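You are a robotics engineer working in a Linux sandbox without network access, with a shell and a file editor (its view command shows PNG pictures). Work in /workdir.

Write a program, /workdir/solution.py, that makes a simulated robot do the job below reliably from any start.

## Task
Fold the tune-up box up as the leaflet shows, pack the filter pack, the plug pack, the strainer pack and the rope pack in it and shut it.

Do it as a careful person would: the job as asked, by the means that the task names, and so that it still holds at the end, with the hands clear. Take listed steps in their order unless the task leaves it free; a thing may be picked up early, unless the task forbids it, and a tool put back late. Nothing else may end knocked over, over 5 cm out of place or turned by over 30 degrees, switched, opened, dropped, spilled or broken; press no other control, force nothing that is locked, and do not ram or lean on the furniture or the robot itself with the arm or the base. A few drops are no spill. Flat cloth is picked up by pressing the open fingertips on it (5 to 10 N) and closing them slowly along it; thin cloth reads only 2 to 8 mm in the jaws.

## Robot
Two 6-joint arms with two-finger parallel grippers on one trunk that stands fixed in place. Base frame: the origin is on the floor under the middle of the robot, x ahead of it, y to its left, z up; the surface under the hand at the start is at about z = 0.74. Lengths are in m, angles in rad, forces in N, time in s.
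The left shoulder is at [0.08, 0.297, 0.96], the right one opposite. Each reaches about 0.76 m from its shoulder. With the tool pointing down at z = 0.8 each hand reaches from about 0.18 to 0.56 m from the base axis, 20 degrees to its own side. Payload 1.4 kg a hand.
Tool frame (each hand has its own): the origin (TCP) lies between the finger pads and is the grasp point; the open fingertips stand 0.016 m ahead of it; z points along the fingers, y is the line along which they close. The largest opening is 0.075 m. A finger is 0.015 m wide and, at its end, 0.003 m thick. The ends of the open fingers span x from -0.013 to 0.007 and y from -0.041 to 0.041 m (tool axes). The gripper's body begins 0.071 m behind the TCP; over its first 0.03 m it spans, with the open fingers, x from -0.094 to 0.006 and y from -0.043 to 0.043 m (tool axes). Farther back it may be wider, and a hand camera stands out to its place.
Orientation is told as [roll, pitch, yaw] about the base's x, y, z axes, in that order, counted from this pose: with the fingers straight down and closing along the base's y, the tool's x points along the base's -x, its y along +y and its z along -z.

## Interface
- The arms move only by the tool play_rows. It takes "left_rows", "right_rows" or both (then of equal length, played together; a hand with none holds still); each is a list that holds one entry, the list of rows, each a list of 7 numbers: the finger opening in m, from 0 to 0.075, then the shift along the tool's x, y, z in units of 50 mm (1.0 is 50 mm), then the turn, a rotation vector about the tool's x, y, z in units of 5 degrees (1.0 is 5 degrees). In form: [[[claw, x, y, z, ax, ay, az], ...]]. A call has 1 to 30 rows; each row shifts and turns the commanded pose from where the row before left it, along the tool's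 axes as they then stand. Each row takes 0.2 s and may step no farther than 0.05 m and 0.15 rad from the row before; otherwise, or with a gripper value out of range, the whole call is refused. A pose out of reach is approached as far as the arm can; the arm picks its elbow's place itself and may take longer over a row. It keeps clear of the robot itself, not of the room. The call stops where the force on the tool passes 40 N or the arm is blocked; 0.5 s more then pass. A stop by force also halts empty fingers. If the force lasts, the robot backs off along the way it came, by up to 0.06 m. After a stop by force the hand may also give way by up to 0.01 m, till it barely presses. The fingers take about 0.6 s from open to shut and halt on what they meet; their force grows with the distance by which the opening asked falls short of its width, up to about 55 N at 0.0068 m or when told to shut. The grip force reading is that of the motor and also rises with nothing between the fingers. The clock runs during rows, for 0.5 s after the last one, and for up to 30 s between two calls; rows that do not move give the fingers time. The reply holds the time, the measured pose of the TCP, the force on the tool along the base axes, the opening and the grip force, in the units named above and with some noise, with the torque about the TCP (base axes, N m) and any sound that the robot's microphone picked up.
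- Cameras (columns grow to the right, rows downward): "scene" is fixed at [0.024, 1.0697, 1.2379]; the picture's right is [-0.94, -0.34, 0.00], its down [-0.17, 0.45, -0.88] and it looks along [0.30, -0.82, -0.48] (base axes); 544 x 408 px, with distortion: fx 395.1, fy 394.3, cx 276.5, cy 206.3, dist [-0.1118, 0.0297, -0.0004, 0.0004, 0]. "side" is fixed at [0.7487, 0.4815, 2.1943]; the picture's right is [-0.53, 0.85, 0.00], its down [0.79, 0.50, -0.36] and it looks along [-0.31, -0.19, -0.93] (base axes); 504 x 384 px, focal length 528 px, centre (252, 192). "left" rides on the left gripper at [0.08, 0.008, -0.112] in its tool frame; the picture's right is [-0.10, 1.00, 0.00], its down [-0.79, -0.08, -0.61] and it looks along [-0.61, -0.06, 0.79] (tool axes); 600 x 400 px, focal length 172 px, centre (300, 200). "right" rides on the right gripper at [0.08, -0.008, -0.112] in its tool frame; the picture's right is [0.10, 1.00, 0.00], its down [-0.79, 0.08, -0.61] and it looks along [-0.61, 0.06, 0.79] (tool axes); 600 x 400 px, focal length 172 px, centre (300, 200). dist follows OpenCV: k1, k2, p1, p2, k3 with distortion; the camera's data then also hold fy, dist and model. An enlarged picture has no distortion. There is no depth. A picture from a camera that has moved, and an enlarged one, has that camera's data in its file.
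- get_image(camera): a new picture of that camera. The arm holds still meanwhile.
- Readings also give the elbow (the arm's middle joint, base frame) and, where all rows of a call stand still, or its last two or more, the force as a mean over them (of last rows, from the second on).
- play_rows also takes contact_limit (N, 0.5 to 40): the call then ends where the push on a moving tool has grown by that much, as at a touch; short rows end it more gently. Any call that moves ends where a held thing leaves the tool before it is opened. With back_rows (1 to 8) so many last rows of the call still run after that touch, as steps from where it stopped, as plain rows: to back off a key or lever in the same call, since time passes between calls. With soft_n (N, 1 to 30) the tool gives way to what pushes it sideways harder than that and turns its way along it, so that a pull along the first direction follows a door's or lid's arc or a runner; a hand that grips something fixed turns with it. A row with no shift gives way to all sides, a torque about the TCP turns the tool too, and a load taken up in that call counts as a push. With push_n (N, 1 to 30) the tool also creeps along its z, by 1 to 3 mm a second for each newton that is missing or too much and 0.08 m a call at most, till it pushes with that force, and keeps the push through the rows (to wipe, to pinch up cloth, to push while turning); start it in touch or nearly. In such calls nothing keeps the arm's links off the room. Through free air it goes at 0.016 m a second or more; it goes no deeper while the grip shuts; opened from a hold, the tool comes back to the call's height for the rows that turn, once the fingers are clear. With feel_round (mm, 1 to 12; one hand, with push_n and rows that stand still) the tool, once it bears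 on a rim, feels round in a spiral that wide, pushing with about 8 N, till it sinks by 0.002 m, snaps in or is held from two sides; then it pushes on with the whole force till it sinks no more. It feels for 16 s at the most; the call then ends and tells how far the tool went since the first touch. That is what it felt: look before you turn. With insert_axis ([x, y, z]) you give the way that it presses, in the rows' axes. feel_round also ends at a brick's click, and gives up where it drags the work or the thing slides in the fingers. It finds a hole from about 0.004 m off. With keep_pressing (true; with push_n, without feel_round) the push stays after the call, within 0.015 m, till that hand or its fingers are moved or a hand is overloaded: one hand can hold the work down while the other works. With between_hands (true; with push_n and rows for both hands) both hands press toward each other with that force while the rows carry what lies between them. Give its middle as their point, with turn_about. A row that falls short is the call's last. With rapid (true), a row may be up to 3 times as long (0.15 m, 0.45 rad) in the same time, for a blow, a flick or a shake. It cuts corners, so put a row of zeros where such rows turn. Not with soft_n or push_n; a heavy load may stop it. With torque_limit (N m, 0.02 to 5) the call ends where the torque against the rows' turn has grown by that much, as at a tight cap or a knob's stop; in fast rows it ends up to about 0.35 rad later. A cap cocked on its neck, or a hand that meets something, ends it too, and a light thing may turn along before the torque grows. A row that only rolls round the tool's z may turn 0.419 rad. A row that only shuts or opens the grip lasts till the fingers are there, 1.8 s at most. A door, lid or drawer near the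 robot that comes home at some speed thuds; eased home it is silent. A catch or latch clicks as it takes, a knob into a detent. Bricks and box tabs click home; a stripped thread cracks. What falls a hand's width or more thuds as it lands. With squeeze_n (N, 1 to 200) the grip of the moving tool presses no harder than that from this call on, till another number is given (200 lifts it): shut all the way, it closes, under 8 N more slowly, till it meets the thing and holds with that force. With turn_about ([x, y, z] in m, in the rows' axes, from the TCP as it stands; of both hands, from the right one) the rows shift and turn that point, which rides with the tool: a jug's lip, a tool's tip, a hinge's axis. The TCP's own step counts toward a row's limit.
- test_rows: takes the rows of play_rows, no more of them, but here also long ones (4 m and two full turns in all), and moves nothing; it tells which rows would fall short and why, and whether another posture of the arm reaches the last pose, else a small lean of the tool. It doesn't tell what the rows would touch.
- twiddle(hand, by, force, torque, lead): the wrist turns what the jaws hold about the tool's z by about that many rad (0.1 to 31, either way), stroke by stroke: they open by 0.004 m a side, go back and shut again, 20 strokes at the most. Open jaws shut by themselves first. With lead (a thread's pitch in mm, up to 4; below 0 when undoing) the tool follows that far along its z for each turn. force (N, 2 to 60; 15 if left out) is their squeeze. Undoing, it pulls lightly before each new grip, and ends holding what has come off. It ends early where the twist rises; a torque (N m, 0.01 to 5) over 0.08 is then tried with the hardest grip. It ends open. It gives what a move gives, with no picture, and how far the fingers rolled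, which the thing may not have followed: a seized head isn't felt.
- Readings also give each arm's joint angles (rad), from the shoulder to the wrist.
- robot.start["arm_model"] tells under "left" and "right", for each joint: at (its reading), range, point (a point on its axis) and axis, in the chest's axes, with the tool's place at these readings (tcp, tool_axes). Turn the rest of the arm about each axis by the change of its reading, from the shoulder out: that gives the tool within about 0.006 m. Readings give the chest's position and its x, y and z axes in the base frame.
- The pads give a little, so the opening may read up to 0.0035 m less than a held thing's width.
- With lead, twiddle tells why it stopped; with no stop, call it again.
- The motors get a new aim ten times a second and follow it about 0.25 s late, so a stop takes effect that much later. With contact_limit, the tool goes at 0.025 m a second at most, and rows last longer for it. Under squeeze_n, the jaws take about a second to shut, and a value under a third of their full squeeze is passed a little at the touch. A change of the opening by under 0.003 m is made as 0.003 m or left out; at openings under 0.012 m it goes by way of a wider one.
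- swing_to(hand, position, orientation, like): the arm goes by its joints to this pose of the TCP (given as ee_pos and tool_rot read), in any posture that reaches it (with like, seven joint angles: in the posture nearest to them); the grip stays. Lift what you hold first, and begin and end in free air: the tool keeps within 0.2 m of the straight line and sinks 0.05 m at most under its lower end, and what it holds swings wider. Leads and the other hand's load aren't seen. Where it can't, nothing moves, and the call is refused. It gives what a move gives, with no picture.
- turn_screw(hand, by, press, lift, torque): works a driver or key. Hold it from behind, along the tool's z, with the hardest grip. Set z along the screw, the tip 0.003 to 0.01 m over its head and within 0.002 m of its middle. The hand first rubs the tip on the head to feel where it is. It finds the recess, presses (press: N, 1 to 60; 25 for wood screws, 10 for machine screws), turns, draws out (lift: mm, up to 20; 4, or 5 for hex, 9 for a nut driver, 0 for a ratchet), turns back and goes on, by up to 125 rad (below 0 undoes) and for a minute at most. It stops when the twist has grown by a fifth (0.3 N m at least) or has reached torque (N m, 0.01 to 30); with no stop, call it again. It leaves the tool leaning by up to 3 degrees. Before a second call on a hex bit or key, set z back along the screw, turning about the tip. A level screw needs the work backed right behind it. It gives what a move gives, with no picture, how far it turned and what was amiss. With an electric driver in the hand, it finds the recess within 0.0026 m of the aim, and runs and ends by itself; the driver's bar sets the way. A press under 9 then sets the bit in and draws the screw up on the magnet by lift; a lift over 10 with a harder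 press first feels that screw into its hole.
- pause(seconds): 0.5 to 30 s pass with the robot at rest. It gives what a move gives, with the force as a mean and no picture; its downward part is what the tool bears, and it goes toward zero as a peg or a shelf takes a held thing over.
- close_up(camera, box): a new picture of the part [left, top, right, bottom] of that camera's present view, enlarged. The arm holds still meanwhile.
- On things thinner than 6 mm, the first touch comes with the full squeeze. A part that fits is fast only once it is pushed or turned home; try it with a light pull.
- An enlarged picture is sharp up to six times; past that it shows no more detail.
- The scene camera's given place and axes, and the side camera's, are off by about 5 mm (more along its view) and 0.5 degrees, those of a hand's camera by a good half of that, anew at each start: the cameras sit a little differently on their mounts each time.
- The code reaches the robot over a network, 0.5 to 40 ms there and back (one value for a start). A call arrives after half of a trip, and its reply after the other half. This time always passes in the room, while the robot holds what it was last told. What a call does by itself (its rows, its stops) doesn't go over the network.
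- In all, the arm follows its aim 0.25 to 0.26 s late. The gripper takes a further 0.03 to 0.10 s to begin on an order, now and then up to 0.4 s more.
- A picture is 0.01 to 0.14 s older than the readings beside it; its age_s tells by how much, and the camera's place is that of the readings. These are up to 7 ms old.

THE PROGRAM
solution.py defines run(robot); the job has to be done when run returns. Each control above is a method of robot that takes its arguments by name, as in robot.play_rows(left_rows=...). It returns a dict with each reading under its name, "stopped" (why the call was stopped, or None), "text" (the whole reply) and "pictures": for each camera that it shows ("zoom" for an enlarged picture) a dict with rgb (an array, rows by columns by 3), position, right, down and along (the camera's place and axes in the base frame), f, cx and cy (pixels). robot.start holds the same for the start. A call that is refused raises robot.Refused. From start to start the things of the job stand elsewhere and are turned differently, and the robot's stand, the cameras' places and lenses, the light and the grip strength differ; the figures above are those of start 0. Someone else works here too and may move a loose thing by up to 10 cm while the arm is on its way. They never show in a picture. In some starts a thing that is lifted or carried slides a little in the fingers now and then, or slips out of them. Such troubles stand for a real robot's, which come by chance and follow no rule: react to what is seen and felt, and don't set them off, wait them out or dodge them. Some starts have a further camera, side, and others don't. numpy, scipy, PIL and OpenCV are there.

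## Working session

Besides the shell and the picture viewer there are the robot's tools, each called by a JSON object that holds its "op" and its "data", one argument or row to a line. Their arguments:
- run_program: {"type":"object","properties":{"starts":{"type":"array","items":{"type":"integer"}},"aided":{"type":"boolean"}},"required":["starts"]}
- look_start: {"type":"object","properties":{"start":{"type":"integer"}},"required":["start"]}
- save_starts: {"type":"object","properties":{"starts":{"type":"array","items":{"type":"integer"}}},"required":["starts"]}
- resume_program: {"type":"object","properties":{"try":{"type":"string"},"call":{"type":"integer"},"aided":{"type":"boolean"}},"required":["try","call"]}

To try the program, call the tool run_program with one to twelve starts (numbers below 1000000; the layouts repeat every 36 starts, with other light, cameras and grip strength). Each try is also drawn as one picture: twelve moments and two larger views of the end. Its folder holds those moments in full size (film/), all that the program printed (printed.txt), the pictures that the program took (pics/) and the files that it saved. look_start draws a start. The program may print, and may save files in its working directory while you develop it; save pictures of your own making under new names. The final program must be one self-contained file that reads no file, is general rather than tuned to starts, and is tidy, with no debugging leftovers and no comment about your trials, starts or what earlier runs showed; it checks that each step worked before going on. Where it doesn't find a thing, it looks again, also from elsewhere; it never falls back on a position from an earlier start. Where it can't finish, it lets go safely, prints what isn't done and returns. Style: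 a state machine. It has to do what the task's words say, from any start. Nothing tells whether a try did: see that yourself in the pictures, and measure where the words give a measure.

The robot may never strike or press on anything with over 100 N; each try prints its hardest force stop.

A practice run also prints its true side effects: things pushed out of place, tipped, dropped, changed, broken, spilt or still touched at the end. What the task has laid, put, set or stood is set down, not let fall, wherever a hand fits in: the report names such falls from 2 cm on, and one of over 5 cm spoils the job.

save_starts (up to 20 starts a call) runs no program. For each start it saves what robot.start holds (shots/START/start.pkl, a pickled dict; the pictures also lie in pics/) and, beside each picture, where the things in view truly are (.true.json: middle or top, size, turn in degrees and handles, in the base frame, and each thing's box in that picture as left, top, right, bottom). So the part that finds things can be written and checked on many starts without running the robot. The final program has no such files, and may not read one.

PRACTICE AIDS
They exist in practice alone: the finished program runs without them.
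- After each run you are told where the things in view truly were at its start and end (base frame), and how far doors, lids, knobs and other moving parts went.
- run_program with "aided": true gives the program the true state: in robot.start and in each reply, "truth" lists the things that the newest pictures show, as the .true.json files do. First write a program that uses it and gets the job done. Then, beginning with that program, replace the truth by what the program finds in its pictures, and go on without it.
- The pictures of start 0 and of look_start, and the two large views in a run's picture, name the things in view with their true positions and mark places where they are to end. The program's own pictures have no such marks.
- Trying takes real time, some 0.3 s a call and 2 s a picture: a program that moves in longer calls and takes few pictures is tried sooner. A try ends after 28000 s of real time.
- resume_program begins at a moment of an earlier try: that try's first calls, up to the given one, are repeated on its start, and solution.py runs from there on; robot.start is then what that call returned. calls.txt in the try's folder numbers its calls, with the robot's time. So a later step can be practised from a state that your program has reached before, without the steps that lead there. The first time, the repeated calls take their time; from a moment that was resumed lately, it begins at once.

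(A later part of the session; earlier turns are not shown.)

```bash
cd /workdir; sed -n 275,350p src/g_fold.py; cat src/b_arm.py
```

```text
    def leeway(self, place):
        """How much room the blank, as it is folded now, would have at a place; below zero it doesn't fit."""
        move, frames = place @ inv(self.estimate.box()), self.estimate.frames()
        shapes = [frames, self.estimate.frames(changes={"back": 0})] if self.tilt() else [frames]
        edges = apply(move, np.vstack([edge_points(shape) for shape in shapes]))
        middles = [apply(move @ frames[name], (0, v, 0)) for name, v in (("back", 110), (self.estimate.lying_on, 0))]
        return min(min(map(self.inland, middles)) - 75,
                   Blocks({"plate": PLATE, **self.things}).gaps(np.c_[edges, np.full(len(edges), 10.0)]).min())

    def plan_drag(self, goal):
        """Picks a hand and its grasp on a raised side wall, relative to the floor."""
        box, floor, angles, rated = self.estimate.box(), self.estimate.frames()["floor"], self.estimate.angles(), []
        if min(self.leeway(blend(box, goal, s)) for s in (1, 0.75, 0.5, 0.25)) < min(0, self.leeway(box)) - 2:
            raise NoRoom("something is in the blank's way")
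        blocks, upright = self.blocks(), floor[:3, :3].T @ box[:3, :3]
        walls = [wall for wall in SIDES if angles[wall] > 28]
        for hand, wall, along, side, pitch in itertools.product(HANDS, walls, (-40, 0, 40), (-1, 1), (-20, 0, 20)):
            lean = 0.0 if angles[wall] > 60 else 80 - angles[wall]
            point = apply(panel_frames(angles)[wall], spot_on(wall, along, 28) + CARD / 2 * Z)
            grasp = tip_pose(upright @ rot(PANELS[wall][2], -lean) @ aim(-Z, side * Y) @ rot(Y, pitch), point, TIP_POINT)
            poses = [floor @ grasp @ shift(0, 0, -45), floor @ grasp]
            ease = min(self.ease(hand, poses, 30, [*SIDES, *self.low_panels()], blocks),
                       *(self.joint_room(hand, blend(box, goal, s) @ inv(box) @ floor @ grasp) - 5 for s in (0.5, 1)))
            rated.append((ease - 0.1 * abs(pitch) - 0.3 * lean - 5 * (hand == "right") if ease >= 0 else -99, (hand, grasp)))
        return self.best(rated, "take hold of the blank")

    def drag(self, goal):
        """Takes a raised side wall by its faces and slides the blank to a new place."""
        hand, grasp = self.plan_drag(goal)
        self.park(other(hand))
        self.take_wall(hand, grasp, 36, 25)
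        box = self.estimate.box()
        grasp = inv(box) @ self.where(hand)
        self.disturbed(*(SIDES if self.estimate.angles()["front"] < 60 else ()), drift=8)
        self.go(hand, *[blend(box, goal, s) @ grasp for s in np.linspace(0, 1, 6)[1:]], speed=90, turn=20, settle=2)
        self.home_in(hand, goal @ grasp, within=2)
        self.note("dragged", hand)
        self.estimate.move_box(self.where(hand) @ inv(grasp))
        self.go(hand, self.where(hand), grip=30, settle=2, squeeze_n=200)
        self.go(hand, self.where(hand) @ shift(0, 0, -60), speed=120, settle=1)
        self.rebase(hand)
        self.look(hand)

    def plan_at(self, place, plan, fussiness):
        """Whether the blank could be moved to a place, and a step could be done there with something to spare."""
        here = self.estimate.box()
        try:
            self.plan_drag(place)
            self.estimate.move_box(place)
            self.plan_with(plan, fussiness)
            return True
        except NoRoom:
            return False
        finally:
            self.estimate.move_box(here)

    def plan_with(self, plan, fussiness):
        self.fussiness = fussiness
        try:
            return plan()
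        finally:
            self.fussiness = 0.0

    def settle(self, plan, liked):
        """Returns a plan for a step. If there is no comfortable one here, the blank is first moved to a place that has one,
        as near as may be to one of the liked places (x, y, yaw)."""
        with contextlib.suppress(NoRoom):
            return self.plan_with(plan, self.caution)
        places = sorted(STATIONS, key=lambda place: min(np.linalg.norm(np.subtract(place, p) / (20, 45, 10)) for p in liked))
        places = [place for place in (planar(*p, TABLE_Z) for p in places) if self.leeway(place) > 0]
        for fussiness, most in ((self.caution + 6, 30), (2, 200), (0, 200)):
            place = next((place for place in places[:most] if self.plan_at(place, plan, fussiness)), None)
            if place is not None:
                self.drag(place)
                break
from a_geom import *


# ---------------------------------------------------------------- arms

JOINT_LOW = np.array([-148.0, -88.0, 2.0, -88.0, 2.0, -118.0])
JOINT_HIGH = np.array([173.0, 118.0, 175.0, 88.0, 178.0, 118.0])
SHOULDER_Z = 960.0
UPPER_ARM, FOREARM, FOREARM_SLOPE = 264.0, math.hypot(245, 60), math.atan2(60, 245)
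WRIST_IN_TOOL = np.array([-44.0, 0.0, -166.3])
JOINT_STIFFNESS = np.array([4.0, 7.0, 5.5, 0.3, 0.3, 0.17])     # N m per degree


def side_of(hand):
    return 1.0 if hand == "left" else -1.0


def arm_base(hand):
    return np.array([60.0, 300.0 * side_of(hand), SHOULDER_Z])


def posture(hand, T):
    """Joint angles for a TCP pose, the margin to the nearest joint limit, and points along the arm."""
    s = side_of(hand)
    wrist = apply(T, WRIST_IN_TOOL)
    d = wrist - arm_base(hand)
    yaw = heading(d)
    plane = rot(Z, yaw)
    R = plane.T @ T[:3, :3]
    pitch = math.atan2(-R[0, 2], -R[2, 2])
    roll = math.degrees(math.asin(max(-1.0, min(1.0, R[1, 2]))))
    rest = (rot(Y, math.degrees(pitch)) @ rot(X, roll)).T @ R @ TOOL_DOWN
    spin = heading(rest[:, 0])
    r = math.hypot(d[0], d[1]) - 20 + 74 * math.sin(pitch)
    h = d[2] + 74 * math.cos(pitch)
    span = math.hypot(r, h)
    spare = UPPER_ARM + FOREARM - span
    span = min(max(span, 30.0), UPPER_ARM + FOREARM - 1e-6)
    upper = math.atan2(h, r) + math.acos((UPPER_ARM ** 2 + span ** 2 - FOREARM ** 2) / (2 * UPPER_ARM * span))
    er, eh = UPPER_ARM * math.cos(upper), UPPER_ARM * math.sin(upper)
    fore = math.degrees(FOREARM_SLOPE - math.atan2(h - eh, r - er))
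    q2 = 90 - math.degrees(upper)
    q = np.array([-s * yaw, q2, 90 + fore - q2, 90 + math.degrees(pitch) - fore, 90 + s * roll, s * spin])
    margin = min(np.min(q - JOINT_LOW), np.min(JOINT_HIGH - q), spare)
    points = [arm_base(hand) + plane @ (20 + a, 0, b) for a, b in ((0, 0), (er, eh), (r, h))] + [wrist]
    return q, margin, np.array(points)


def true_pose(hand, q, errors=np.zeros(27)):
    """The TCP pose for joint readings, given the arm's errors: 6 joint offsets, then 7 link shifts."""
    s = side_of(hand)
    q = q + errors[:6]
    links = ((rot(Z, -s * q[0]), arm_base(hand)), (rot(Y, q[1]), (20, 0, 0)), (rot(Y, q[2] - 90), (0, 0, 264)),
             (rot(Y, q[3] - 90), (245, 0, 60)), (rot(X, s * (q[4] - 90)), (0, 0, -74)),
             (rot(Z, s * q[5]), (0, 0, 0)), (TOOL_DOWN, (-44, 0, -166.3)))
    T = np.eye(4)
    for (R, p), off in zip(links, errors[6:].reshape(7, 3)):
        T = T @ frame(R, p + off)
    return T


def joint_give(hand, q, point):
    """How far each joint gives way per newton along x, y and z at a point of the tool."""
    here = apply(true_pose(hand, q), point)
    levers = np.array([apply(true_pose(hand, q + 0.01 * e), point) - here for e in np.eye(6)]) / math.radians(10)
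    return levers / JOINT_STIFFNESS[:, None]


def camera_mount(hand):
    s = side_of(hand)
    axes = np.array([[-0.0978 * s, -0.7866, -0.6096], [0.9952, -0.0773 * s, -0.0599 * s], [0, -0.6126, 0.7904]])
    return frame(Rotation.from_matrix(axes).as_matrix(), (79.8, 7.8 * s, -112.0))


def cuboid(xs, ys, zs):
    return np.array([(x, y, z) for x in xs for y in ys for z in zs], float)


CORNERS = cuboid((-1, 1), (-1, 1), (-1, 1))


def rod(a, b, radius):
    along = unit(np.subtract(b, a))
    across = unit(np.cross(along, X if abs(along[0]) < 0.8 else Y))
    ring = np.array([rot(along, k * 45) @ across for k in range(8)]) * radius * 1.05
    return np.vstack([a + ring, b + ring])


def gripper_parts(hand, gap):
    """Convex pieces of the gripper in the tool frame."""
    levels = ((TIP, -5, 3), (-14, -35, 7.5), (-42, -64, 19), (-52, -100, 23), (-65, -100, 23))
    parts = []
    for s in (-1, 1):
        rings = [cuboid((x, 7), (s * gap / 2, s * (gap / 2 + t)), (z,)) for z, x, t in levels]
        parts += [np.vstack(pair) for pair in zip(rings, rings[1:])]
    y = 8 * side_of(hand)
    return parts + [cuboid((-97, 7), (-43, 43), (-90, -65)), rod((-44, 0, -90), (-44, 0, -200), 29),
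                    cuboid((68, 98), (y - 12, y + 12), (-135, -105)), rod((-20, 0, -122), (75, y, -124), 6)]


def arm_parts(hand, T):
    """Convex pieces of the arm in the base frame."""
    shoulder, elbow, forearm_end, wrist = posture(hand, T)[2]
    outward = unit(np.cross(T[:3, 2], np.cross(Z, wrist - shoulder)))
    return [rod(shoulder, elbow, 42), rod(elbow, forearm_end, 45), rod(forearm_end, wrist, 40),
            rod(wrist, wrist + 72 * outward, 32), rod(forearm_end, wrist + 55 * outward, 32)]


def build_finger_balls():
    """Balls (x, distance from the pad, z, radius) that fill one finger."""
    balls = []
    for depth in (1.5, 6, 11, 17, 24, 31, 39, 48, 58, 70):
        radius = np.interp(depth, (0, 30, 58, 68), (3, 7.5, 19, 23)) / 2
        back = np.interp(depth, (0, 58, 68), (-5, -64, -100)) + radius
        count = math.ceil((7 - radius - back) / max(5, 1.3 * radius)) + 1
        balls += [(x, radius, TIP - depth, radius) for x in np.linspace(back, 7 - radius, count)]
    return np.array(balls)


FINGER_BALLS = build_finger_balls()
PALM_BALLS = np.array([(x, y, -78, 14) for x in (-84, -64, -44, -24, -6) for y in (-30, -10, 10, 30)]
                      + [(-44, 0, -z, 30) for z in (105, 125, 145, 166)]
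                      + [(83, 0, -120, 24), (50, 0, -123, 12), (25, 0, -123, 12), (0, 0, -122, 12)], float)


def finger_balls(T, gap):
    x, y, z, radius = FINGER_BALLS.T
    centres = np.vstack([np.c_[x, s * (gap / 2 + y), z] for s in (-1, 1)])
    return np.c_[apply(T, centres), np.tile(radius, 2)]


def arm_balls(T, joints):
    """Balls (centre, radius) round the gripper's body and the arm, in the base frame."""
    shoulder, elbow, forearm_end, wrist = joints
    outward = unit(np.cross(T[:3, 2], np.cross(Z, wrist - shoulder)))
    arm = [(*forearm_end, 52), (*(wrist + 65 * outward), 38), (*((forearm_end + wrist) / 2 + 58 * outward), 34)]
    arm += [(*(forearm_end + s * (elbow - forearm_end)), 36) for s in (0.2, 0.4, 0.6, 0.8)]
    return np.vstack([np.c_[apply(T, PALM_BALLS[:, :3]), PALM_BALLS[:, 3]], arm])


class Hands:
    """Moves the two tools through absolute poses and keeps track of what they were told."""

    def __init__(self, robot):
        self.robot = robot
        self.reply = robot.start
        self.told = {h: self.pose(h) for h in HANDS}
        self.grip = {h: OPEN for h in HANDS}
        self.heard_click = False

    def pose(self, hand):
        R = Rotation.from_euler("xyz", self.reply[hand + "_tool_rot"]).as_matrix() @ TOOL_DOWN
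        return frame(R, 1000 * np.array(self.reply[hand + "_ee_pos"]))

    def force(self, hand):
        return np.array(self.reply[hand + "_contact_force"], float)

    def gap(self, hand):
        return 1000 * self.reply[hand + "_finger_gap"]

    def move(self, paths, speed=150.0, turn=35.0, grips=None, settle=0, **options):
        """Follows the waypoints {hand: [pose, ...]}, with one opening for all of them or one for each.

        Two hands pass their waypoints together. Card that slides out of open fingers doesn't end the move.
        Returns why the robot stopped early, or None.
        """
        step, twist = min(0.2 * speed, 45.0), min(0.2 * turn, 8.0)
        count = max(1, *(len(p) for p in paths.values()))
        stops, openings = {}, {}
        for h, path in paths.items():
            stops[h] = [self.told[h], *path]
            stops[h] += stops[h][-1:] * (count - len(path))
            wanted = (grips or {}).get(h, self.grip[h])
            openings[h] = [self.grip[h], *wanted] if np.ndim(wanted) else [wanted] * (count + 1)
        marks = []
        for i in range(count):
            legs = [apart(*s[i:i + 2]) for s in stops.values()]
            n = max(1, math.ceil(max(max(d / step, a / twist) for d, a in legs) - 1e-6))
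            marks += [(i, (k + 1) / n) for k in range(n)]
        marks += marks[-1:] * settle
        for first in range(0, len(marks), 30):
            tracks, rows = {}, {}
            for h in paths:
                part = marks[first:first + 30]
                tracks[h] = [self.told[h]] + [blend(*stops[h][i:i + 2], s) for i, s in part]
                widths = [np.clip(np.interp(s, (0, 1), openings[h][i:i + 2]), 0, OPEN) for i, s in part]
                rows[h + "_rows"] = [[self._row(*leg) for leg in zip(widths, tracks[h], tracks[h][1:])]]
                self.grip[h] = float(widths[-1])
            self.reply = self.robot.play_rows(**rows, **options)
            self.heard_click |= "click" in str(self.reply.get("heard"))
            stopped = self.reply["stopped"] or ("out of reach" if "out of reach" in self.reply["text"] else None)
            for h, track in tracks.items():
                self.told[h] = self._told_after(h, track, stopped)
            slip = re.search(r"row (\d+) \((\w+) hand\).*left the tool", stopped or "")
            if slip and self.grip[slip[2]] > 0:
                i = part[min(int(slip[1]), len(part)) - 1][0]
                return self.move({h: stops[h][i + 1:] for h in paths}, speed, turn,
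                                 {h: openings[h][i + 1:] for h in paths}, settle, **options)
            if stopped:
                return stopped
        return None

    @staticmethod
    def _row(width, A, B):
        step = inv(A) @ B
        return [float(width) / 1000] + (step[:3, 3] / 50).tolist() + (rotvec(step[:3, :3]) / 5).tolist()

    def _told_after(self, hand, track, stopped):
        if not stopped:
            return track[-1]
        here = self.pose(hand)
        if "row's line" not in stopped and (stopped != "out of reach" or np.linalg.norm(self.force(hand)) < 6):
            return here
        fine = [blend(a, b, s) for a, b in zip(track, track[1:]) for s in np.linspace(0, 1, 21)]
        return min(fine, key=lambda T: np.dot(apart(T, here), (1.0, 0.5)))

    def go(self, hand, *poses, grip=None, **options):
        return self.move({hand: list(poses)}, grips=None if grip is None else {hand: grip}, **options)

    def set_grip(self, hand, width, **options):
        return self.go(hand, grip=width, settle=1, **options)

    def pause(self, seconds):
        self.reply = self.robot.pause(seconds=seconds)

    def picture(self, camera, box=None):
        """A picture; a hand's camera takes it again as long as the arm is still creeping."""
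        for _ in range(4):
            if box is None:
                picture = self.robot.get_image(camera=camera)["pictures"][camera]
            else:
                picture = self.robot.close_up(camera=camera, box=[int(round(b)) for b in box])["pictures"]["zoom"]
            if camera not in HANDS or math.dist(1000 * np.array(picture["position"]),
                                                (self.pose(camera) @ camera_mount(camera))[:3, 3]) < 2.5:
                break
            self.pause(0.5)
        return picture
```

```bash
cd /workdir; cat src/f_zeyes.py; cat src/f_plan.py
```

```text
from f_plan import *


# ---------------------------------------------------------------- finding things

PACK_SIZES = {"filter": (100, 52, 26), "plug": (88, 25, 25), "strainer": (70, 30, 28), "rope": (66, 50, 24)}
PACK_GROUND = cuboid((130, 830), (-620, 520), (TABLE_Z, TABLE_Z + 30))
LEAFLET_FACE = frame(rot(Y, 30)) @ shift(0, 0, 153)                # seen from the middle of its lower edge
LEAFLET_HALF = np.array([1.0, 210.0, 150.0])

# Hand postures for learning the arm's errors: place from the point looked at (x, outward, z), yaw, pitch, roll.
LEARNING_POSES = ((-60, 0, 140, -20, 0, 0), (0, -50, 65, -40, 20, 0), (0, -50, 65, -40, 45, 0), (0, 0, 65, -90, 30, 0),
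                  (-30, 0, 65, -40, 10, 35), (-30, 0, 65, -40, 10, -35), (-60, 60, 65, 30, 0, 0), (-100, 0, 65, -120, 0, 0))

# Places from which a hand's camera overlooks the table: hand, x, y, and the heading that it faces.
OUTLOOKS = (("right", 370, -330, -75), ("right", 370, -330, 70), ("right", 450, -160, -50), ("right", 450, -160, 100),
            ("left", 430, 130, -90), ("right", 270, -300, 0), ("left", 330, 330, 80))


def half_size(name):
    return np.array(PACK_SIZES[name]) / 2


def leaflet_pairs(place, depths):
    """Pairs of points just inside and just outside the leaflet's outline."""
    ring = np.array([(0, s, t, 0, 0, np.sign(t)) for s in np.linspace(-0.9, 0.9, 14) for t in (-1, 1)]
                    + [(0, s, t, 0, np.sign(s), 0) for s in (-1, 1) for t in np.linspace(-0.9, 0.9, 10)])
    F = planar(*place, TABLE_Z) @ LEAFLET_FACE
    return [apply(F, np.vstack([ring[:, :3] * LEAFLET_HALF + side * depth * ring[:, 3:] for depth in depths]))
            for side in (-1, 1)]


def pack_patches(view, name):
    """Patches of a pack's colour that could lie on the table, as (outline, place, millimetres per pixel)."""
    patches, wall = [], colour_mask(view, "wall")
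    for outline in blobs(colour_mask(view, name) & silhouette(view, [PACK_GROUND]), 7, 8):
        middle = view.on_level(outline.mean(0), TABLE_Z + 14)
        grain = np.linalg.norm(middle - view.pose[:3, 3]) / view.f[0]
        (left, top), (right, bottom) = (np.maximum(outline.mean(0) + s * 45 / grain, 0).astype(int) for s in (-1, 1))
        on_table = np.all(middle >= PACK_GROUND.min(0)) and np.all(middle <= PACK_GROUND.max(0))
        if on_table and wall[top:bottom + 1, left:right + 1].mean() < 0.4:
            patches.append((outline, middle, grain))
    return patches[:3]


class Eyes(Room):
    """Finds the box, the packs, the leaflet and the table's edges, and keeps track of them."""

    def __init__(self, robot):
        super().__init__(robot)
        self.unsure = set()             # creases whose angles have to be found anew
        self.firm = set()               # creases that are locked
        self.calm = True                # whether the box has been left alone since it was last seen
        self.edges = []

    def inland(self, point):
        """How far a point lies within the table's near edge and right end."""
        return min(normal @ point[:3] - offset for normal, offset in self.edges)

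    def outlooks(self):
        """Takes a free hand to one outlook after the other, and names it each time."""
        for hand, x, y, facing in OUTLOOKS:
            T = frame(rot(Z, facing) @ TOOL_DOWN, (x, y, TABLE_Z + 170))
            if not self.carries(hand) and self.ease(hand, [T], OPEN, (), self.blocks()) >= 0:
                self.park(other(hand))
                self.travel(hand, T, grip=OPEN)
                yield hand

    def find_table_edges(self):
        views = []
        for hand in self.outlooks():
            views.append(self.view(hand))
            near = len(views) > 1 and table_edge(views, X, np.arange(100.0, 420.0, 2), np.arange(-430.0, 600.0, 8))
            end = near and table_edge(views, Y, np.arange(-720.0, -380.0, 2), -np.arange(near[1] + 20, 700.0, 6))
            self.note_edges(views)
            if end:
                self.edges = [near, end]
                return
        raise Trouble("the table's edges are not to be seen")

    def find_leaflet(self):
        self.things.pop("leaflet", None)
        views = [self.view(camera) for camera in ("scene", *HANDS)]
        whites = [colour_mask(view, "leaflet").astype(np.float32) for view in views]
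        place, score = locate(lambda at, depths: [(view, white, leaflet_pairs(at, depths)) for view, white in zip(views, whites)],
                              np.array([660.0, 170.0, 0.0]), 300, 25)
        self.note(f"leaflet {ints(place)} {score:.0f}")
        if score < 10:
            raise Trouble("the leaflet is not to be seen")
        self.things["leaflet"] = (planar(*place, TABLE_Z) @ LEAFLET_FACE @ shift(20, 0, 0), LEAFLET_HALF + (24, 10, 5))

    # -- the packs

    def lies_in_box(self, name, pose):
        u, v, _ = apply(inv(self.estimate.frames()["floor"]) @ pose, CORNERS * half_size(name)).T
        return self.estimate.angles()["front"] > 60 and np.abs(u).max() < 100 and np.abs(v).max() < 92

    def put(self, name, pose):
        """Enters a pack as lying in the box or elsewhere."""
        self.forget(name)
        if self.lies_in_box(name, pose):
            self.packed[name] = inv(self.estimate.frames()["floor"]) @ pose, half_size(name)
        else:
            self.things[name] = pose, half_size(name)

    def pose_of(self, name):
        """Where a pack was last seen or put; None if that isn't known."""
        if name in self.packed:
            return self.estimate.frames()["floor"] @ self.packed[name][0]
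        return self.things[name][0] if name in self.things else None

    def forget(self, name):
        self.things.pop(name, None)
        self.packed.pop(name, None)

    def sight(self, view, name, doubt):
        """Enters a pack if a picture shows it well enough, lying on the table or on card."""
        half, blocks, found = half_size(name), self.blocks(), []
        level = TABLE_Z + half[2] + 1.5
        for outline, middle, grain in pack_patches(view, name):
            covers = [corners for cover, corners in blocks.between(middle, view.pose[:3, 3]).items() if cover != name]
            pose, misfit, plain = fit_cuboid(view, outline, half, lambda p: planar(*p, level),
                                             [np.array([*middle[:2], yaw]) for yaw in (0, 60, 120)],
                                             view.robot | silhouette(view, covers))
            self.note(f"#sight {view.name[0]} {name} {ints(pose[:2, 3])},{heading(pose[:, 0]):.0f} m{misfit:.1f} p{plain:.2f} g{grain:.1f}")
            if plain > 0.45 and misfit < 2.5 + 0.8 * grain and (misfit + grain) / plain ** 2 < doubt:
                found.append((misfit / plain, pose))
        if found:
            pose = min(found, key=lambda option: option[0])[1]
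            before = self.pose_of(name)
            self.put(name, pose @ planar(0, 0, 180 * (before is not None and pose[:3, 0] @ before[:3, 0] < 0)))
        return bool(found)

    def spot_packs(self, camera, names, doubt=9.0):
        """Looks for packs with one camera, closely where need be; returns the names of those it didn't find."""
        view = self.view(camera) if names else None
        return [name for name in names if not self.sight(view, name, min(doubt, 4.0))
                and not any(self.sight(self.view(camera, middle + CORNERS * (85, 85, 20)), name, doubt)
                            for _, middle, _ in pack_patches(view, name))]

    def see_pack(self, hand, name, expected):
        """Makes sure that the pack below a hand still lies about where it was."""
        if self.spot_packs(hand, [name], 7.0) and self.spot_packs("scene", [name]):
            self.forget(name)
        if self.pose_of(name) is None or sum(apart(expected, self.pose_of(name))) > 30:
            raise Trouble(f"the {name} pack is not where it was")

    def see_held(self, hand, name, grasp):
        """The grasp (the tool in the pack's frame) as it is now, since the pack may have slid in the fingers."""
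        view, tool = self.view(hand), self.where(hand)
        held = tool @ inv(grasp)
        area = silhouette(view, [apply(held, CORNERS * (half_size(name) + (35, 6, 30)))])
        outlines = blobs(colour_mask(view, name) & area, 31, 100)
        if not outlines:
            return grasp
        pose, misfit, plain = fit_cuboid(view, outlines[0], half_size(name), lambda p: held @ shift(*p),
                                         [np.zeros(3)], view.robot)
        self.note(f"#held {name} {ints((inv(held) @ pose)[:3, 3])} {ints(rotvec((inv(held) @ pose)[:3, :3]))} {misfit:.1f} {plain:.2f}")
        return inv(pose) @ tool if misfit < 1.5 and plain > 0.3 else grasp

    def find_packs(self, names):
        """Looks for packs with the fixed camera and then, as long as one is missing, from several places."""
        missing = self.spot_packs("scene", names)
        for hand in self.outlooks() if missing else ():
            missing = self.spot_packs(hand, missing)
            if not missing:
                return
        for name in missing:
            self.forget(name)
        if missing:
            raise Trouble("no sight of the pack: " + ", ".join(missing))

    # -- the box

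    def assume(self, angles, spread=3.0):
        for crease, angle in angles.items():
            self.estimate.loosen(self.estimate.crease_index(crease), spread, angle)

    def disturbed(self, *creases, drift=4.0):
        """Notes that the box may have slid, and that some creases have new angles."""
        self.unsure.update(creases)
        self.calm = False
        self.estimate.blur(self.estimate.part["place"], [drift, drift, 0.35 * drift])
        for crease, angle in self.estimate.angles().items():
            self.estimate.blur(self.estimate.crease_index(crease), 2.0 if angle > 3 and crease not in self.firm else 0.2)

    def overview(self, margin=30.0):
        """The fixed camera's picture, enlarged round the box."""
        corners = np.vstack(panel_slabs(self.estimate.frames()))
        return self.view("scene", (corners[None] + margin * CORNERS[:, None]).reshape(-1, 3))

    def fit_box(self, views, span, turn):
        """Searches for the box and takes in what the pictures show of it; returns whether it was found."""
        estimate, place = self.estimate, self.estimate.part["place"]
        before = estimate.x.copy(), estimate.P.copy()
        x = estimate.search(views, span, turn)
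        estimate.blur(place, np.abs(x - estimate.x)[place] + (1.5, 1.5, 0.5))
        for crease in sorted(self.unsure, key=CREASES.index):
            estimate.scan(views, x, crease)
        share = estimate.fit(views, x)
        self.note(f"#fit {'+'.join(v.name[0] for v in views)} {span} {share:.2f} d={ints((estimate.x - before[0])[place])}")
        if share < FOUND:
            estimate.x, estimate.P = before
            return False
        for ear in (crease for crease in self.unsure if crease.endswith(" ear")):
            estimate.scan(views, estimate.x, ear)
        if estimate.angles()["back"] < 10:
            estimate.lying_on = "floor"
        self.unsure, self.calm = set(), True
        return True

    def refind_box(self, views):
        """Searches widely; the box may also have rocked over its back crease."""
        estimate = self.estimate
        for _ in range(2):
            if self.fit_box(views, 130, 30):
                return
            if estimate.angles()["back"] > 10:
                estimate.lying_on = "floor" if estimate.lying_on == "back" else "back"
                self.disturbed("back")
        raise Trouble("the box is not to be made out")

    def look(self, hand):
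        """Brings the estimate up to date from where a hand is."""
        expected, calm = self.estimate.frames()["floor"], self.calm
        own = self.view(hand)
        if (calm and self.fit_box([own], 0, 0)) or self.fit_box([own, self.overview()], 24, 8):
            return
        self.refind_box([own, self.overview(130)])
        if calm and sum(apart(expected, self.estimate.frames()["floor"])) > 30:
            raise Trouble("the box is not where it was")

    def find_box(self):
        """Finds the flat blank anywhere on the table."""
        estimate, place = self.estimate, self.estimate.part["place"]
        scene = self.view("scene")
        estimate.loosen(place, (20, 20, 3), (430, 180, 0))
        estimate.x = estimate.search([scene], 260, 50)
        found = [self.fit_box([scene], 12, 5)] + [self.fit_box([self.view(hand)], 70, 10) for hand in HANDS]
        if sum(found) < 2:
            raise Trouble("the blank is not to be seen")

    # -- learning the errors of arms and cameras

    def learn_arm(self, hand):
        """Looks at the box from many postures."""
        s, middle = side_of(hand), self.estimate.box()[:3, 3]
        middle = arm_base(hand) + (middle - arm_base(hand)) * min(1.0, 450 / np.linalg.norm((middle - arm_base(hand))[:2]))
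        self.park(other(hand))
        for x, y, z, yaw, pitch, roll in LEARNING_POSES:
            R = rot(Z, s * yaw) @ rot(Y, -pitch) @ rot(X, s * roll) @ TOOL_DOWN
            poses = (frame(R, (middle[0] + x - back, middle[1] + s * y, TABLE_Z + z + up))
                     for up in (0, 30, 60) for back in (0, 50))
            T = next((T for T in poses if self.ease(hand, [T], OPEN, (), self.blocks(), 30) >= 10), None)
            if T is not None:
                self.travel(hand, T, grip=OPEN)
                self.fit_box([self.view(hand)], 24, 8)

    def learn_fingertips(self, hand):
        """Takes a close picture of the open fingertips against flat card; returns whether that worked."""
        frames, blocks, rated = self.estimate.frames(), self.blocks(), []
        for u, v, yaw, pitch in itertools.product((-40, 0, 40), (-150, -100, -50, 0, 50, 200), range(-90, 91, 30), (0, 20)):
            T = frame(rot(Z, yaw) @ rot(Y, -pitch) @ TOOL_DOWN, apply(self.estimate.box(), (u, v, 52)))
            camera = (T @ camera_mount(hand))[:3, 3]
            rays = apply(T, [(6, side * 52, TIP + 8) for side in (-1, 1)]) - camera
            behind = apply(inv(frames["floor"]), camera + rays * (TABLE_Z - camera[2]) / rays[:, 2:])
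            if np.all(np.abs(behind[:, 0]) < 80) and np.all(behind[:, 1] > -180) and np.all(behind[:, 1] < 290):
                rated.append((self.ease(hand, [T], OPEN, (), blocks) - 0.02 * abs(yaw) - 0.02 * abs(v) - 0.1 * pitch, T))
        for _, T in sorted((option for option in rated if option[0] > -50), key=lambda option: -option[0])[:3]:
            self.park(other(hand))
            self.travel(hand, T, grip=OPEN)
            self.look(hand)
            close = self.view(hand, apply(self.where(hand), cuboid((-12, 25), (-60, 60), (TIP,))))
            if self.estimate.fit_fingertips(close, self.hands.gap(hand)):
                self.look(hand)
                return True
        return False
from e_rig import *


# ---------------------------------------------------------------- keeping clear

FIXED_BALLS = np.array([(60, 300, 978, 60), (60, -300, 978, 60)] + [(-47, 0, z, 27) for z in range(950, 1400, 40)], float)
HAND_HULL = np.array([(x, y, -60, 22) for x in (-88, -45, -2) for y in (-54, 0, 54)]
                     + [(83, 0, -126, 29), (-40, 0, -148, 40), (0, -39, 7, 19), (0, 39, 7, 19)], float)


def panel_block(name, F):
    outline = PANELS[name][3]
    low, high = outline.min(0), outline.max(0)
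    return F @ shift(*(low + high) / 2, CARD / 2), np.array([*(high - low) / 2, CARD / 2])


class Blocks:
    """Named cuboids, each a frame at its middle with half its size."""

    def __init__(self, blocks):
        self.blocks, self.names = blocks, list(blocks)
        self.back = np.array([inv(F) for F, _ in blocks.values()])
        self.half = np.array([half for _, half in blocks.values()])

    def gaps(self, balls):
        """The least distance of each cuboid from the balls."""
        local = balls[:, :3] @ self.back[:, :3, :3].transpose(0, 2, 1) + self.back[:, None, :3, 3]
        out = np.abs(local) - self.half[:, None]
        away = np.linalg.norm(np.maximum(out, 0), axis=2) + np.minimum(out.max(2), 0)
        return (away - balls[:, 3]).min(1)

    def between(self, a, b):
        """The corners of the cuboids that may stand between two points, by name."""
        sides = [np.sign(p) * (np.abs(p) > self.half) for p in (self.back[:, :3] @ (*point, 1) for point in (a, b))]
        return {name: apply(F, CORNERS * half) for (name, (F, half)), both in zip(self.blocks.items(), sides[0] * sides[1])
                if both.max() < 1}


TRUNK = Blocks({"plate": PLATE})


def ball_gap(a, b):
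    return (distance.cdist(a[:, :3], b[:, :3]) - a[:, 3:] - b[:, 3]).min()


def body_gap(T, joints):
    """How far an arm is from where the robot stops it short of its own body."""
    balls = np.vstack([np.c_[apply(T, HAND_HULL[:, :3]), HAND_HULL[:, 3]], arm_balls(T, joints)[len(PALM_BALLS):]])
    return min(TRUNK.gaps(balls)[0], ball_gap(balls, FIXED_BALLS))


def coarse_balls(hand, T, gap):
    return np.vstack([arm_balls(T, posture(hand, T)[2]), finger_balls(T, gap)[::5]])


def leaning(tilt, toward, camera):
    """Tool orientation that leans from the vertical toward one heading, with the camera toward another."""
    return rot(rot(Z, toward) @ Y, tilt) @ aim(-Z, rot(Z, camera) @ X)


def leanings(tilts):
    return [(tilt, leaning(tilt, toward, camera)) for tilt in tilts for camera in range(0, 360, 30)
            for toward in (range(0, 360, 45) if tilt else (0,))]


class Room(Rig):
    """Knows what stands where, and finds ways for the arms."""

    def __init__(self, robot):
        super().__init__(robot)
        self.random = np.random.default_rng(0)
        self.fussiness = 0.0

    def blocks(self, angles=None):
        frames = self.estimate.frames(changes=angles)
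        packed = {name: (frames["floor"] @ F, half) for name, (F, half) in self.packed.items()}
        return Blocks({**{name: panel_block(name, F) for name, F in frames.items()}, **self.things, **packed})

    def joint_room(self, hand, T):
        """How far a true pose is from the arm's limits and from the robot's own body."""
        reading = self.estimate.reading(hand, T)
        _, margin, joints = posture(hand, reading)
        return min(margin, body_gap(reading, joints) - 5)

    def room(self, hand, T, gap, blocks, touched=()):
        """The least distance from the things in the room; the fingers may touch those named."""
        body, fingers = arm_balls(T, posture(hand, T)[2]), finger_balls(T, gap)
        free = [name not in touched for name in blocks.names]
        gaps = [blocks.gaps(body).min(), blocks.gaps(fingers)[free].min(initial=99.0),
                (body[:, 2] - body[:, 3]).min() - TABLE_Z]
        if "table" not in touched:
            gaps.append((fingers[:, 2] - fingers[:, 3]).min() - TABLE_Z)
        return min(gaps)

    def ease(self, hand, poses, gap, touched, blocks, enough=15.0):
        """How comfortably a hand passes through poses; below zero it can't."""
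        least = enough
        for T, around in zip(poses, blocks if isinstance(blocks, list) else itertools.repeat(blocks)):
            if posture(hand, T)[1] < -3:
                return -99.0
            least = min(least, self.joint_room(hand, T) - 5 - self.fussiness, self.room(hand, T, gap, around, touched))
            if least < 0:
                return -99.0
        return least

    def best(self, rated, what):
        score, choice = max(rated, key=lambda option: option[0], default=(-99.0, None))
        self.note(f"#best {what}: {score:.1f}")
        if score < -50:
            raise NoRoom("no room to " + what)
        return choice

    def _way_checker(self, hand, ends, gap, load, care):
        blocks = self.blocks()
        partner = coarse_balls(other(hand), self.where(other(hand)), self.hands.gap(other(hand)))

        def rooms(q):
            T, reading = self.estimate.tool_at(hand, q), true_pose(hand, q)
            _, margin, joints = posture(hand, reading)
            balls = np.vstack([arm_balls(T, joints), finger_balls(T, gap)[::5]])
            free = self.room(hand, T, gap, blocks)
            if load is not None:
                carried = np.c_[apply(T, load[:, :3]), load[:, 3]]
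                free = min(free, blocks.gaps(carried).min(), TRUNK.gaps(carried)[0],
                           (carried[:, 2] - carried[:, 3]).min() - TABLE_Z)
                balls = np.vstack([balls, carried])
            return np.array([margin, body_gap(reading, joints), ball_gap(balls, partner), free])

        wanted = np.array([2.0, 6.0, 10.0, 7.0]) + care * np.array([4.0, 8.0, 12.0, 18.0])
        at_ends = [(q, rooms(q) - 0.5) for q in ends]

        def is_free(q):
            needed = np.min([wanted] + [r + (0.1 + 0.7 * care) * max(0.0, np.abs(q - end).max() - 2) for end, r in at_ends], axis=0)
            return bool(np.all(rooms(q) >= needed))
        return is_free

    def _find_way(self, start, goal, is_free):
        """Joint waypoints from two random trees that grow toward each other; None if they don't meet."""
        def steps(a, b):
            return np.linspace(a, b, 2 + int(np.abs(b - a).max() / 2.5))[1:]

        def is_clear(a, b):
            return all(is_free(q) for q in self.random.permutation(steps(a, b)))

        def grow(tree, target):
            branch = min(tree, key=lambda nodes: np.linalg.norm(nodes[-1] - target))
            reached = list(itertools.takewhile(is_free, steps(branch[-1], target)))
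            if not reached:
                return None
            tree += [branch + [q] for q in reached[::-1][::6]]
            return branch + [reached[-1]]

        if is_clear(start, goal):
            return [start, goal]
        trees = [[start]], [[goal]]
        for i in range(600):
            spread = np.array([25, 25, 25, 25, 25, 40]) * self.random.uniform(0.2, 1.5)
            target = start + self.random.uniform() * (goal - start) + spread * self.random.normal(size=6)
            first = grow(trees[i % 2], np.clip(target, JOINT_LOW, JOINT_HIGH))
            second = first and grow(trees[1 - i % 2], first[-1])
            if second and np.allclose(first[-1], second[-1]):
                way = (first + second[-2::-1])[::1 - 2 * (i % 2)]
                for _ in range(25):
                    a, b = sorted(self.random.integers(len(way) - 1, size=2))
                    p, q = (way[k] + self.random.uniform() * (way[k + 1] - way[k]) for k in (a, b))
                    if a < b and is_clear(p, q):
                        way = way[:a + 1] + [p, q] + way[b + 1:]
                return way
        return None

    def travel(self, hand, T, grip=None, load=None, speed=200.0):
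        """Goes to a true pose round everything known; a load is given as balls in the tool frame."""
        self.rebase(hand)
        start = posture(hand, self.hands.told[hand])[0]
        goal, margin, _ = posture(hand, self.estimate.reading(hand, T))
        if margin < 1:
            raise Trouble("a pose is out of the arm's reach")
        gap = max(self.hands.gap(hand), grip or 0.0)
        ways = (self._find_way(start, goal, self._way_checker(hand, (start, goal), gap, load, care)) for care in (1, 0))
        way = next(filter(None, ways), None)
        if way is None:
            raise Trouble("no free way for the arm")
        along = np.r_[0, np.cumsum([np.abs(b - a).max() + 1e-6 for a, b in zip(way, way[1:])])]
        marks = np.linspace(0, along[-1], 2 + int(along[-1] / 4.5))[1:]
        joints = np.column_stack([np.interp(marks, along, column) for column in np.transpose(way)])
        stopped = self.hands.go(hand, *[true_pose(hand, q) for q in joints], grip=grip, speed=speed, turn=40, settle=1)
        if stopped:
            raise Trouble("the arm was stopped on its way: " + stopped)

    def park(self, hand):
        """Takes a hand to its own side, out of the other one's way."""
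        T = frame(TOOL_DOWN, (250, 390 * side_of(hand), 930))
        if apart(self.where(hand), T)[0] > 40:
            self.travel(hand, T)
```

```bash
cd /workdir; ls runs | tail -30; ls runs/131_start201 runs/131_start201/film; cat runs/131_start201/printed.txt | head -20; tail -n +880 runs/131_start201/calls.txt | head -120 | cut -c1-200; cat src/e_rig.py
```

```text
125_start77
126_start77
127_start77
128_start77
129_start101
129_start102
129_start103
129_start104
129_start105
129_start106
129_start113
129_start120
129_start96
129_start97
129_start98
129_start99
130_start101
130_start102
130_start103
130_start104
131_start200
131_start201
131_start202
131_start203
131_start204
131_start205
131_start206
131_start207
132_start201
132_start204
runs/131_start201:
calls.txt
film
film.png
pics
printed.txt
solution.py

runs/131_start201/film:
00_0s.png
01_48s.png
02_95s.png
03_154s.png
04_261s.png
05_363s.png
06_557s.png
07_734s.png
08_908s.png
09_1117s.png
10_1314s.png
11_1587s.png
raise_sides: a pose is out of the arm's reach
shut_lid: the flap has landed on something
shut_lid: the box is not to be made out
shut_lid: the box is not to be made out
shut_lid: the box is not to be made out
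shut_lid: the box is not to be made out
shut_lid: the box is not to be made out
shut_lid: the box is not to be made out
shut_lid: the box is not to be made out
shut_lid: the box is not to be made out
shut_lid: the box is not to be made out
shut_lid: the box is not to be made out
shut_lid: the box is not to be made out
shut_lid: the box is not to be made out
shut_lid: the box is not to be made out
shut_lid: the box is not to be made out
shut_lid: the box is not to be made out
shut_lid: the box is not to be made out
shut_lid: the box is not to be made out
shut_lid: the box is not to be made out
880 1400.3 s play_rows
881 1400.4 s get_image
882 1400.6 s get_image
883 1401.5 s play_rows
884 1402.7 s play_rows
885 1403.6 s play_rows
886 1404.5 s play_rows
887 1405.4 s play_rows
888 1407.7 s play_rows
889 1408.6 s play_rows
890 1409.5 s play_rows
891 1411.1 s play_rows
892 1411.1 s get_image
893 1415.5 s play_rows
894 1415.5 s get_image
895 1416.8 s play_rows
896 1417.8 s play_rows
897 1418.9 s play_rows
898 1419.8 s play_rows
899 1420.7 s play_rows
900 1421.8 s play_rows
901 1425.8 s play_rows
902 1425.8 s get_image
903 1432.5 s play_rows
904 1434.6 s play_rows
905 1439.1 s play_rows
906 1441.9 s play_rows
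907 1446.2 s play_rows
908 1447.4 s play_rows
909 1449.9 s play_rows
910 1451.6 s play_rows
911 1452.7 s play_rows
912 1454.3 s play_rows
913 1456.8 s play_rows
914 1457.7 s play_rows
915 1458.6 s play_rows
916 1460.4 s play_rows
917 1463.1 s play_rows
918 1464.2 s play_rows
919 1465.3 s play_rows
920 1466.8 s play_rows
921 1468.0 s play_rows
922 1468.9 s play_rows
923 1470.2 s play_rows
924 1471.1 s play_rows
925 1472.0 s play_rows
926 1473.8 s play_rows
927 1474.9 s play_rows
928 1476.0 s play_rows
929 1477.5 s play_rows
930 1478.4 s play_rows
931 1479.5 s play_rows
932 1481.0 s play_rows
933 1486.6 s play_rows
934 1491.1 s play_rows
935 1491.1 s close_up
936 1491.2 s get_image
937 1491.2 s get_image
938 1494.7 s close_up
939 1494.7 s get_image
940 1494.7 s get_image
941 1498.0 s close_up
942 1498.0 s get_image
943 1498.0 s get_image
944 1501.1 s close_up
945 1501.1 s get_image
946 1501.2 s get_image
947 1504.5 s close_up
948 1504.5 s get_image
949 1504.6 s get_image
950 1508.2 s close_up
951 1508.3 s get_image
952 1508.3 s get_image
953 1512.5 s close_up
954 1512.6 s get_image
955 1512.6 s get_image
956 1517.2 s close_up
957 1517.2 s get_image
958 1517.2 s get_image
959 1521.2 s close_up
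960 1521.2 s get_image
961 1521.2 s get_image
962 1525.3 s close_up
963 1525.4 s get_image
964 1525.4 s get_image
965 1529.7 s close_up
966 1529.7 s get_image
967 1529.8 s get_image
968 1534.3 s close_up
969 1534.3 s get_image
970 1534.3 s get_image
971 1538.5 s close_up
972 1538.6 s get_image
973 1538.6 s get_image
974 1542.8 s close_up
975 1542.8 s get_image
976 1542.9 s get_image
977 1546.6 s close_up
978 1546.6 s get_image
979 1546.6 s get_image
980 1550.7 s close_up
981 1550.7 s get_image
982 1550.8 s get_image
983 1555.2 s close_up
984 1555.2 s get_image
985 1555.2 s get_image
986 1559.7 s close_up
987 1559.7 s get_image
988 1559.7 s get_image
989 1564.4 s close_up
990 1564.4 s get_image
991 1564.4 s get_image
992 1568.7 s close_up
993 1568.7 s get_image
994 1568.7 s get_image
995 1573.2 s close_up
996 1573.3 s get_image
997 1573.3 s get_image
998 1577.8 s close_up
999 1577.9 s get_image
from d_see import *


# ---------------------------------------------------------------- hands and eyes together

PLATE = shift(32, 0, 828), np.array([122.0, 441.0, 30.0])          # the trunk's plate: its middle and half size


def other(hand):
    return HANDS[hand == "left"]


class Rig:
    """Moves the hands in true coordinates and keeps the estimate up to date."""

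    def __init__(self, robot):
        self.hands = Hands(robot)
        self.estimate = Estimate()
        self.things = {}                # name -> (pose, half size) of what stands on the table
        self.packed = {}                # the same for what lies in the box, relative to the box
        self.held = None                # hand, pack, and the tool's pose in the pack's frame
        self.gains = {}

    def carries(self, hand):
        return self.held is not None and self.held[0] == hand

    def where(self, hand):
        return self.estimate.tool(hand, self.hands.pose(hand))

    def aimed(self, hand):
        return self.estimate.tool(hand, self.hands.told[hand])

    def pushing(self, hand, T, force, point):
        """The aim at which the soft joints, held back at a pose, make a point of the tool exert a force."""
        q = posture(hand, self.estimate.reading(hand, T))[0]
        return self.estimate.tool_at(hand, q + joint_give(hand, q, point) @ force)

    def move(self, paths, **options):
        readings = {h: [self.estimate.reading(h, T) for T in path] for h, path in paths.items()}
        if any(posture(h, T)[1] < 1 for h, path in readings.items() for T in path):
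            raise Trouble("a pose is out of the arm's reach")
        stopped = self.hands.move(readings, **options)
        if stopped and "left the tool" not in stopped and "contact_limit" not in options:
            raise Trouble("the arm was stopped: " + stopped)
        return stopped

    def go(self, hand, *poses, grip=None, **options):
        return self.move({hand: poses}, grips=None if grip is None else {hand: grip}, **options)

    def rebase(self, hand):
        """Takes the pose of a free hand as its command, which pushing lets drift."""
        self.hands.told[hand] = self.hands.pose(hand)

    def rise(self, hand, height):
        """Takes a hand straight up, as far as the arm allows."""
        poses = (shift(0, 0, h) @ self.where(hand) for h in np.linspace(height, 0, 12))
        self.go(hand, *itertools.islice((T for T in poses if posture(hand, self.estimate.reading(hand, T))[1] > 2), 1), speed=100,
                settle=1)
        self.rebase(hand)

    def lower(self, hand, T):
        """Lowers a hand toward a pose; returns whether it came to bear on something on the way.

        The joints' friction can feign a touch, so each one is tried with a slight push."""
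        for _ in range(5):
            if not self.go(hand, T, settle=1, contact_limit=10):
                return False
            self.go(hand, shift(0, 0, -4) @ self.where(hand), speed=25, settle=1)
            self.note("#tried", hand)
            if self.hands.force(hand)[2] > 4.5:
                break
        return True

    def home_in(self, hand, T, within=1.2, **options):
        """Brings a free hand to a pose, making up for what the soft joints fall short."""
        self.go(hand, T, **{"speed": 80.0, "settle": 1, **options})
        for _ in range(3):
            short = apply(self.where(hand), TIP * Z) - apply(T, TIP * Z)
            if np.linalg.norm(short) < within or np.linalg.norm(self.hands.force(hand)) > 12:
                break
            self.rebase(hand)
            self.go(hand, T, settle=1)

    def robot_parts(self, without_camera_of=None):
        parts = [apply(PLATE[0], CORNERS * (PLATE[1] + (10, 4, 0))), rod((0, 0, 300), (0, 0, 840), 75)]
        for hand in HANDS:
            T = self.where(hand)
            parts.append(rod(arm_base(hand) - 110 * Z, arm_base(hand), 55))
            own = gripper_parts(hand, self.hands.gap(hand))
            parts += [apply(T, p) for p in (own[:-2] if hand == without_camera_of else own)] + arm_parts(hand, T)
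        return parts

    def prepare(self, camera, picture):
        view = View(camera, picture)
        if camera in HANDS:
            self.estimate.arm_moved(camera, view.given @ inv(camera_mount(camera)))
        view.pose = self.estimate.camera(view)
        grow = 2 * int(np.clip(view.f[0] / 130, 5, 14)) + 1
        view.robot = cv2.dilate(silhouette(view, self.robot_parts(camera)), np.ones((grow, grow), np.uint8))
        things = silhouette(view, [apply(F, CORNERS * (half + 5)) for F, half in self.things.values()])
        view.hidden = (view.robot | things).astype(np.float32)
        view.box = cv2.dilate(silhouette(view, panel_slabs(self.estimate.frames())), np.ones((grow, grow), np.uint8))
        if camera not in self.gains:
            self.gains[camera] = colour_gains(view)
        view.rgb = np.clip(view.rgb * self.gains[camera], 0, 255).astype(np.uint8)
        smooth = cv2.GaussianBlur(view.rgb.astype(np.float32) / 255, (0, 0), 0.6)
        view.hsv = cv2.cvtColor(smooth, cv2.COLOR_RGB2HSV).transpose(2, 0, 1)
        view.card = card_likeness(view.rgb)
        view.warm = view.rgb[..., 0].astype(np.float32) - view.rgb[..., 2]
        return view

    def view(self, camera, around=None):
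        """A new picture; enlarged to hold the given points, if any."""
        if around is None:
            return self.prepare(camera, self.hands.picture(camera))
        whole = View(camera, self.hands.robot.start["pictures"][camera])
        pose = self.estimate.camera(whole) if camera not in HANDS else self.where(camera) @ camera_mount(camera)
        pixels = whole.project(around, pose)
        low = np.clip(pixels.min(0), 0, np.array(whole.size) - 40)
        high = np.clip(pixels.max(0), low + 39, whole.size)
        return self.prepare(camera, self.hands.picture(camera, [*low, *high]))
```

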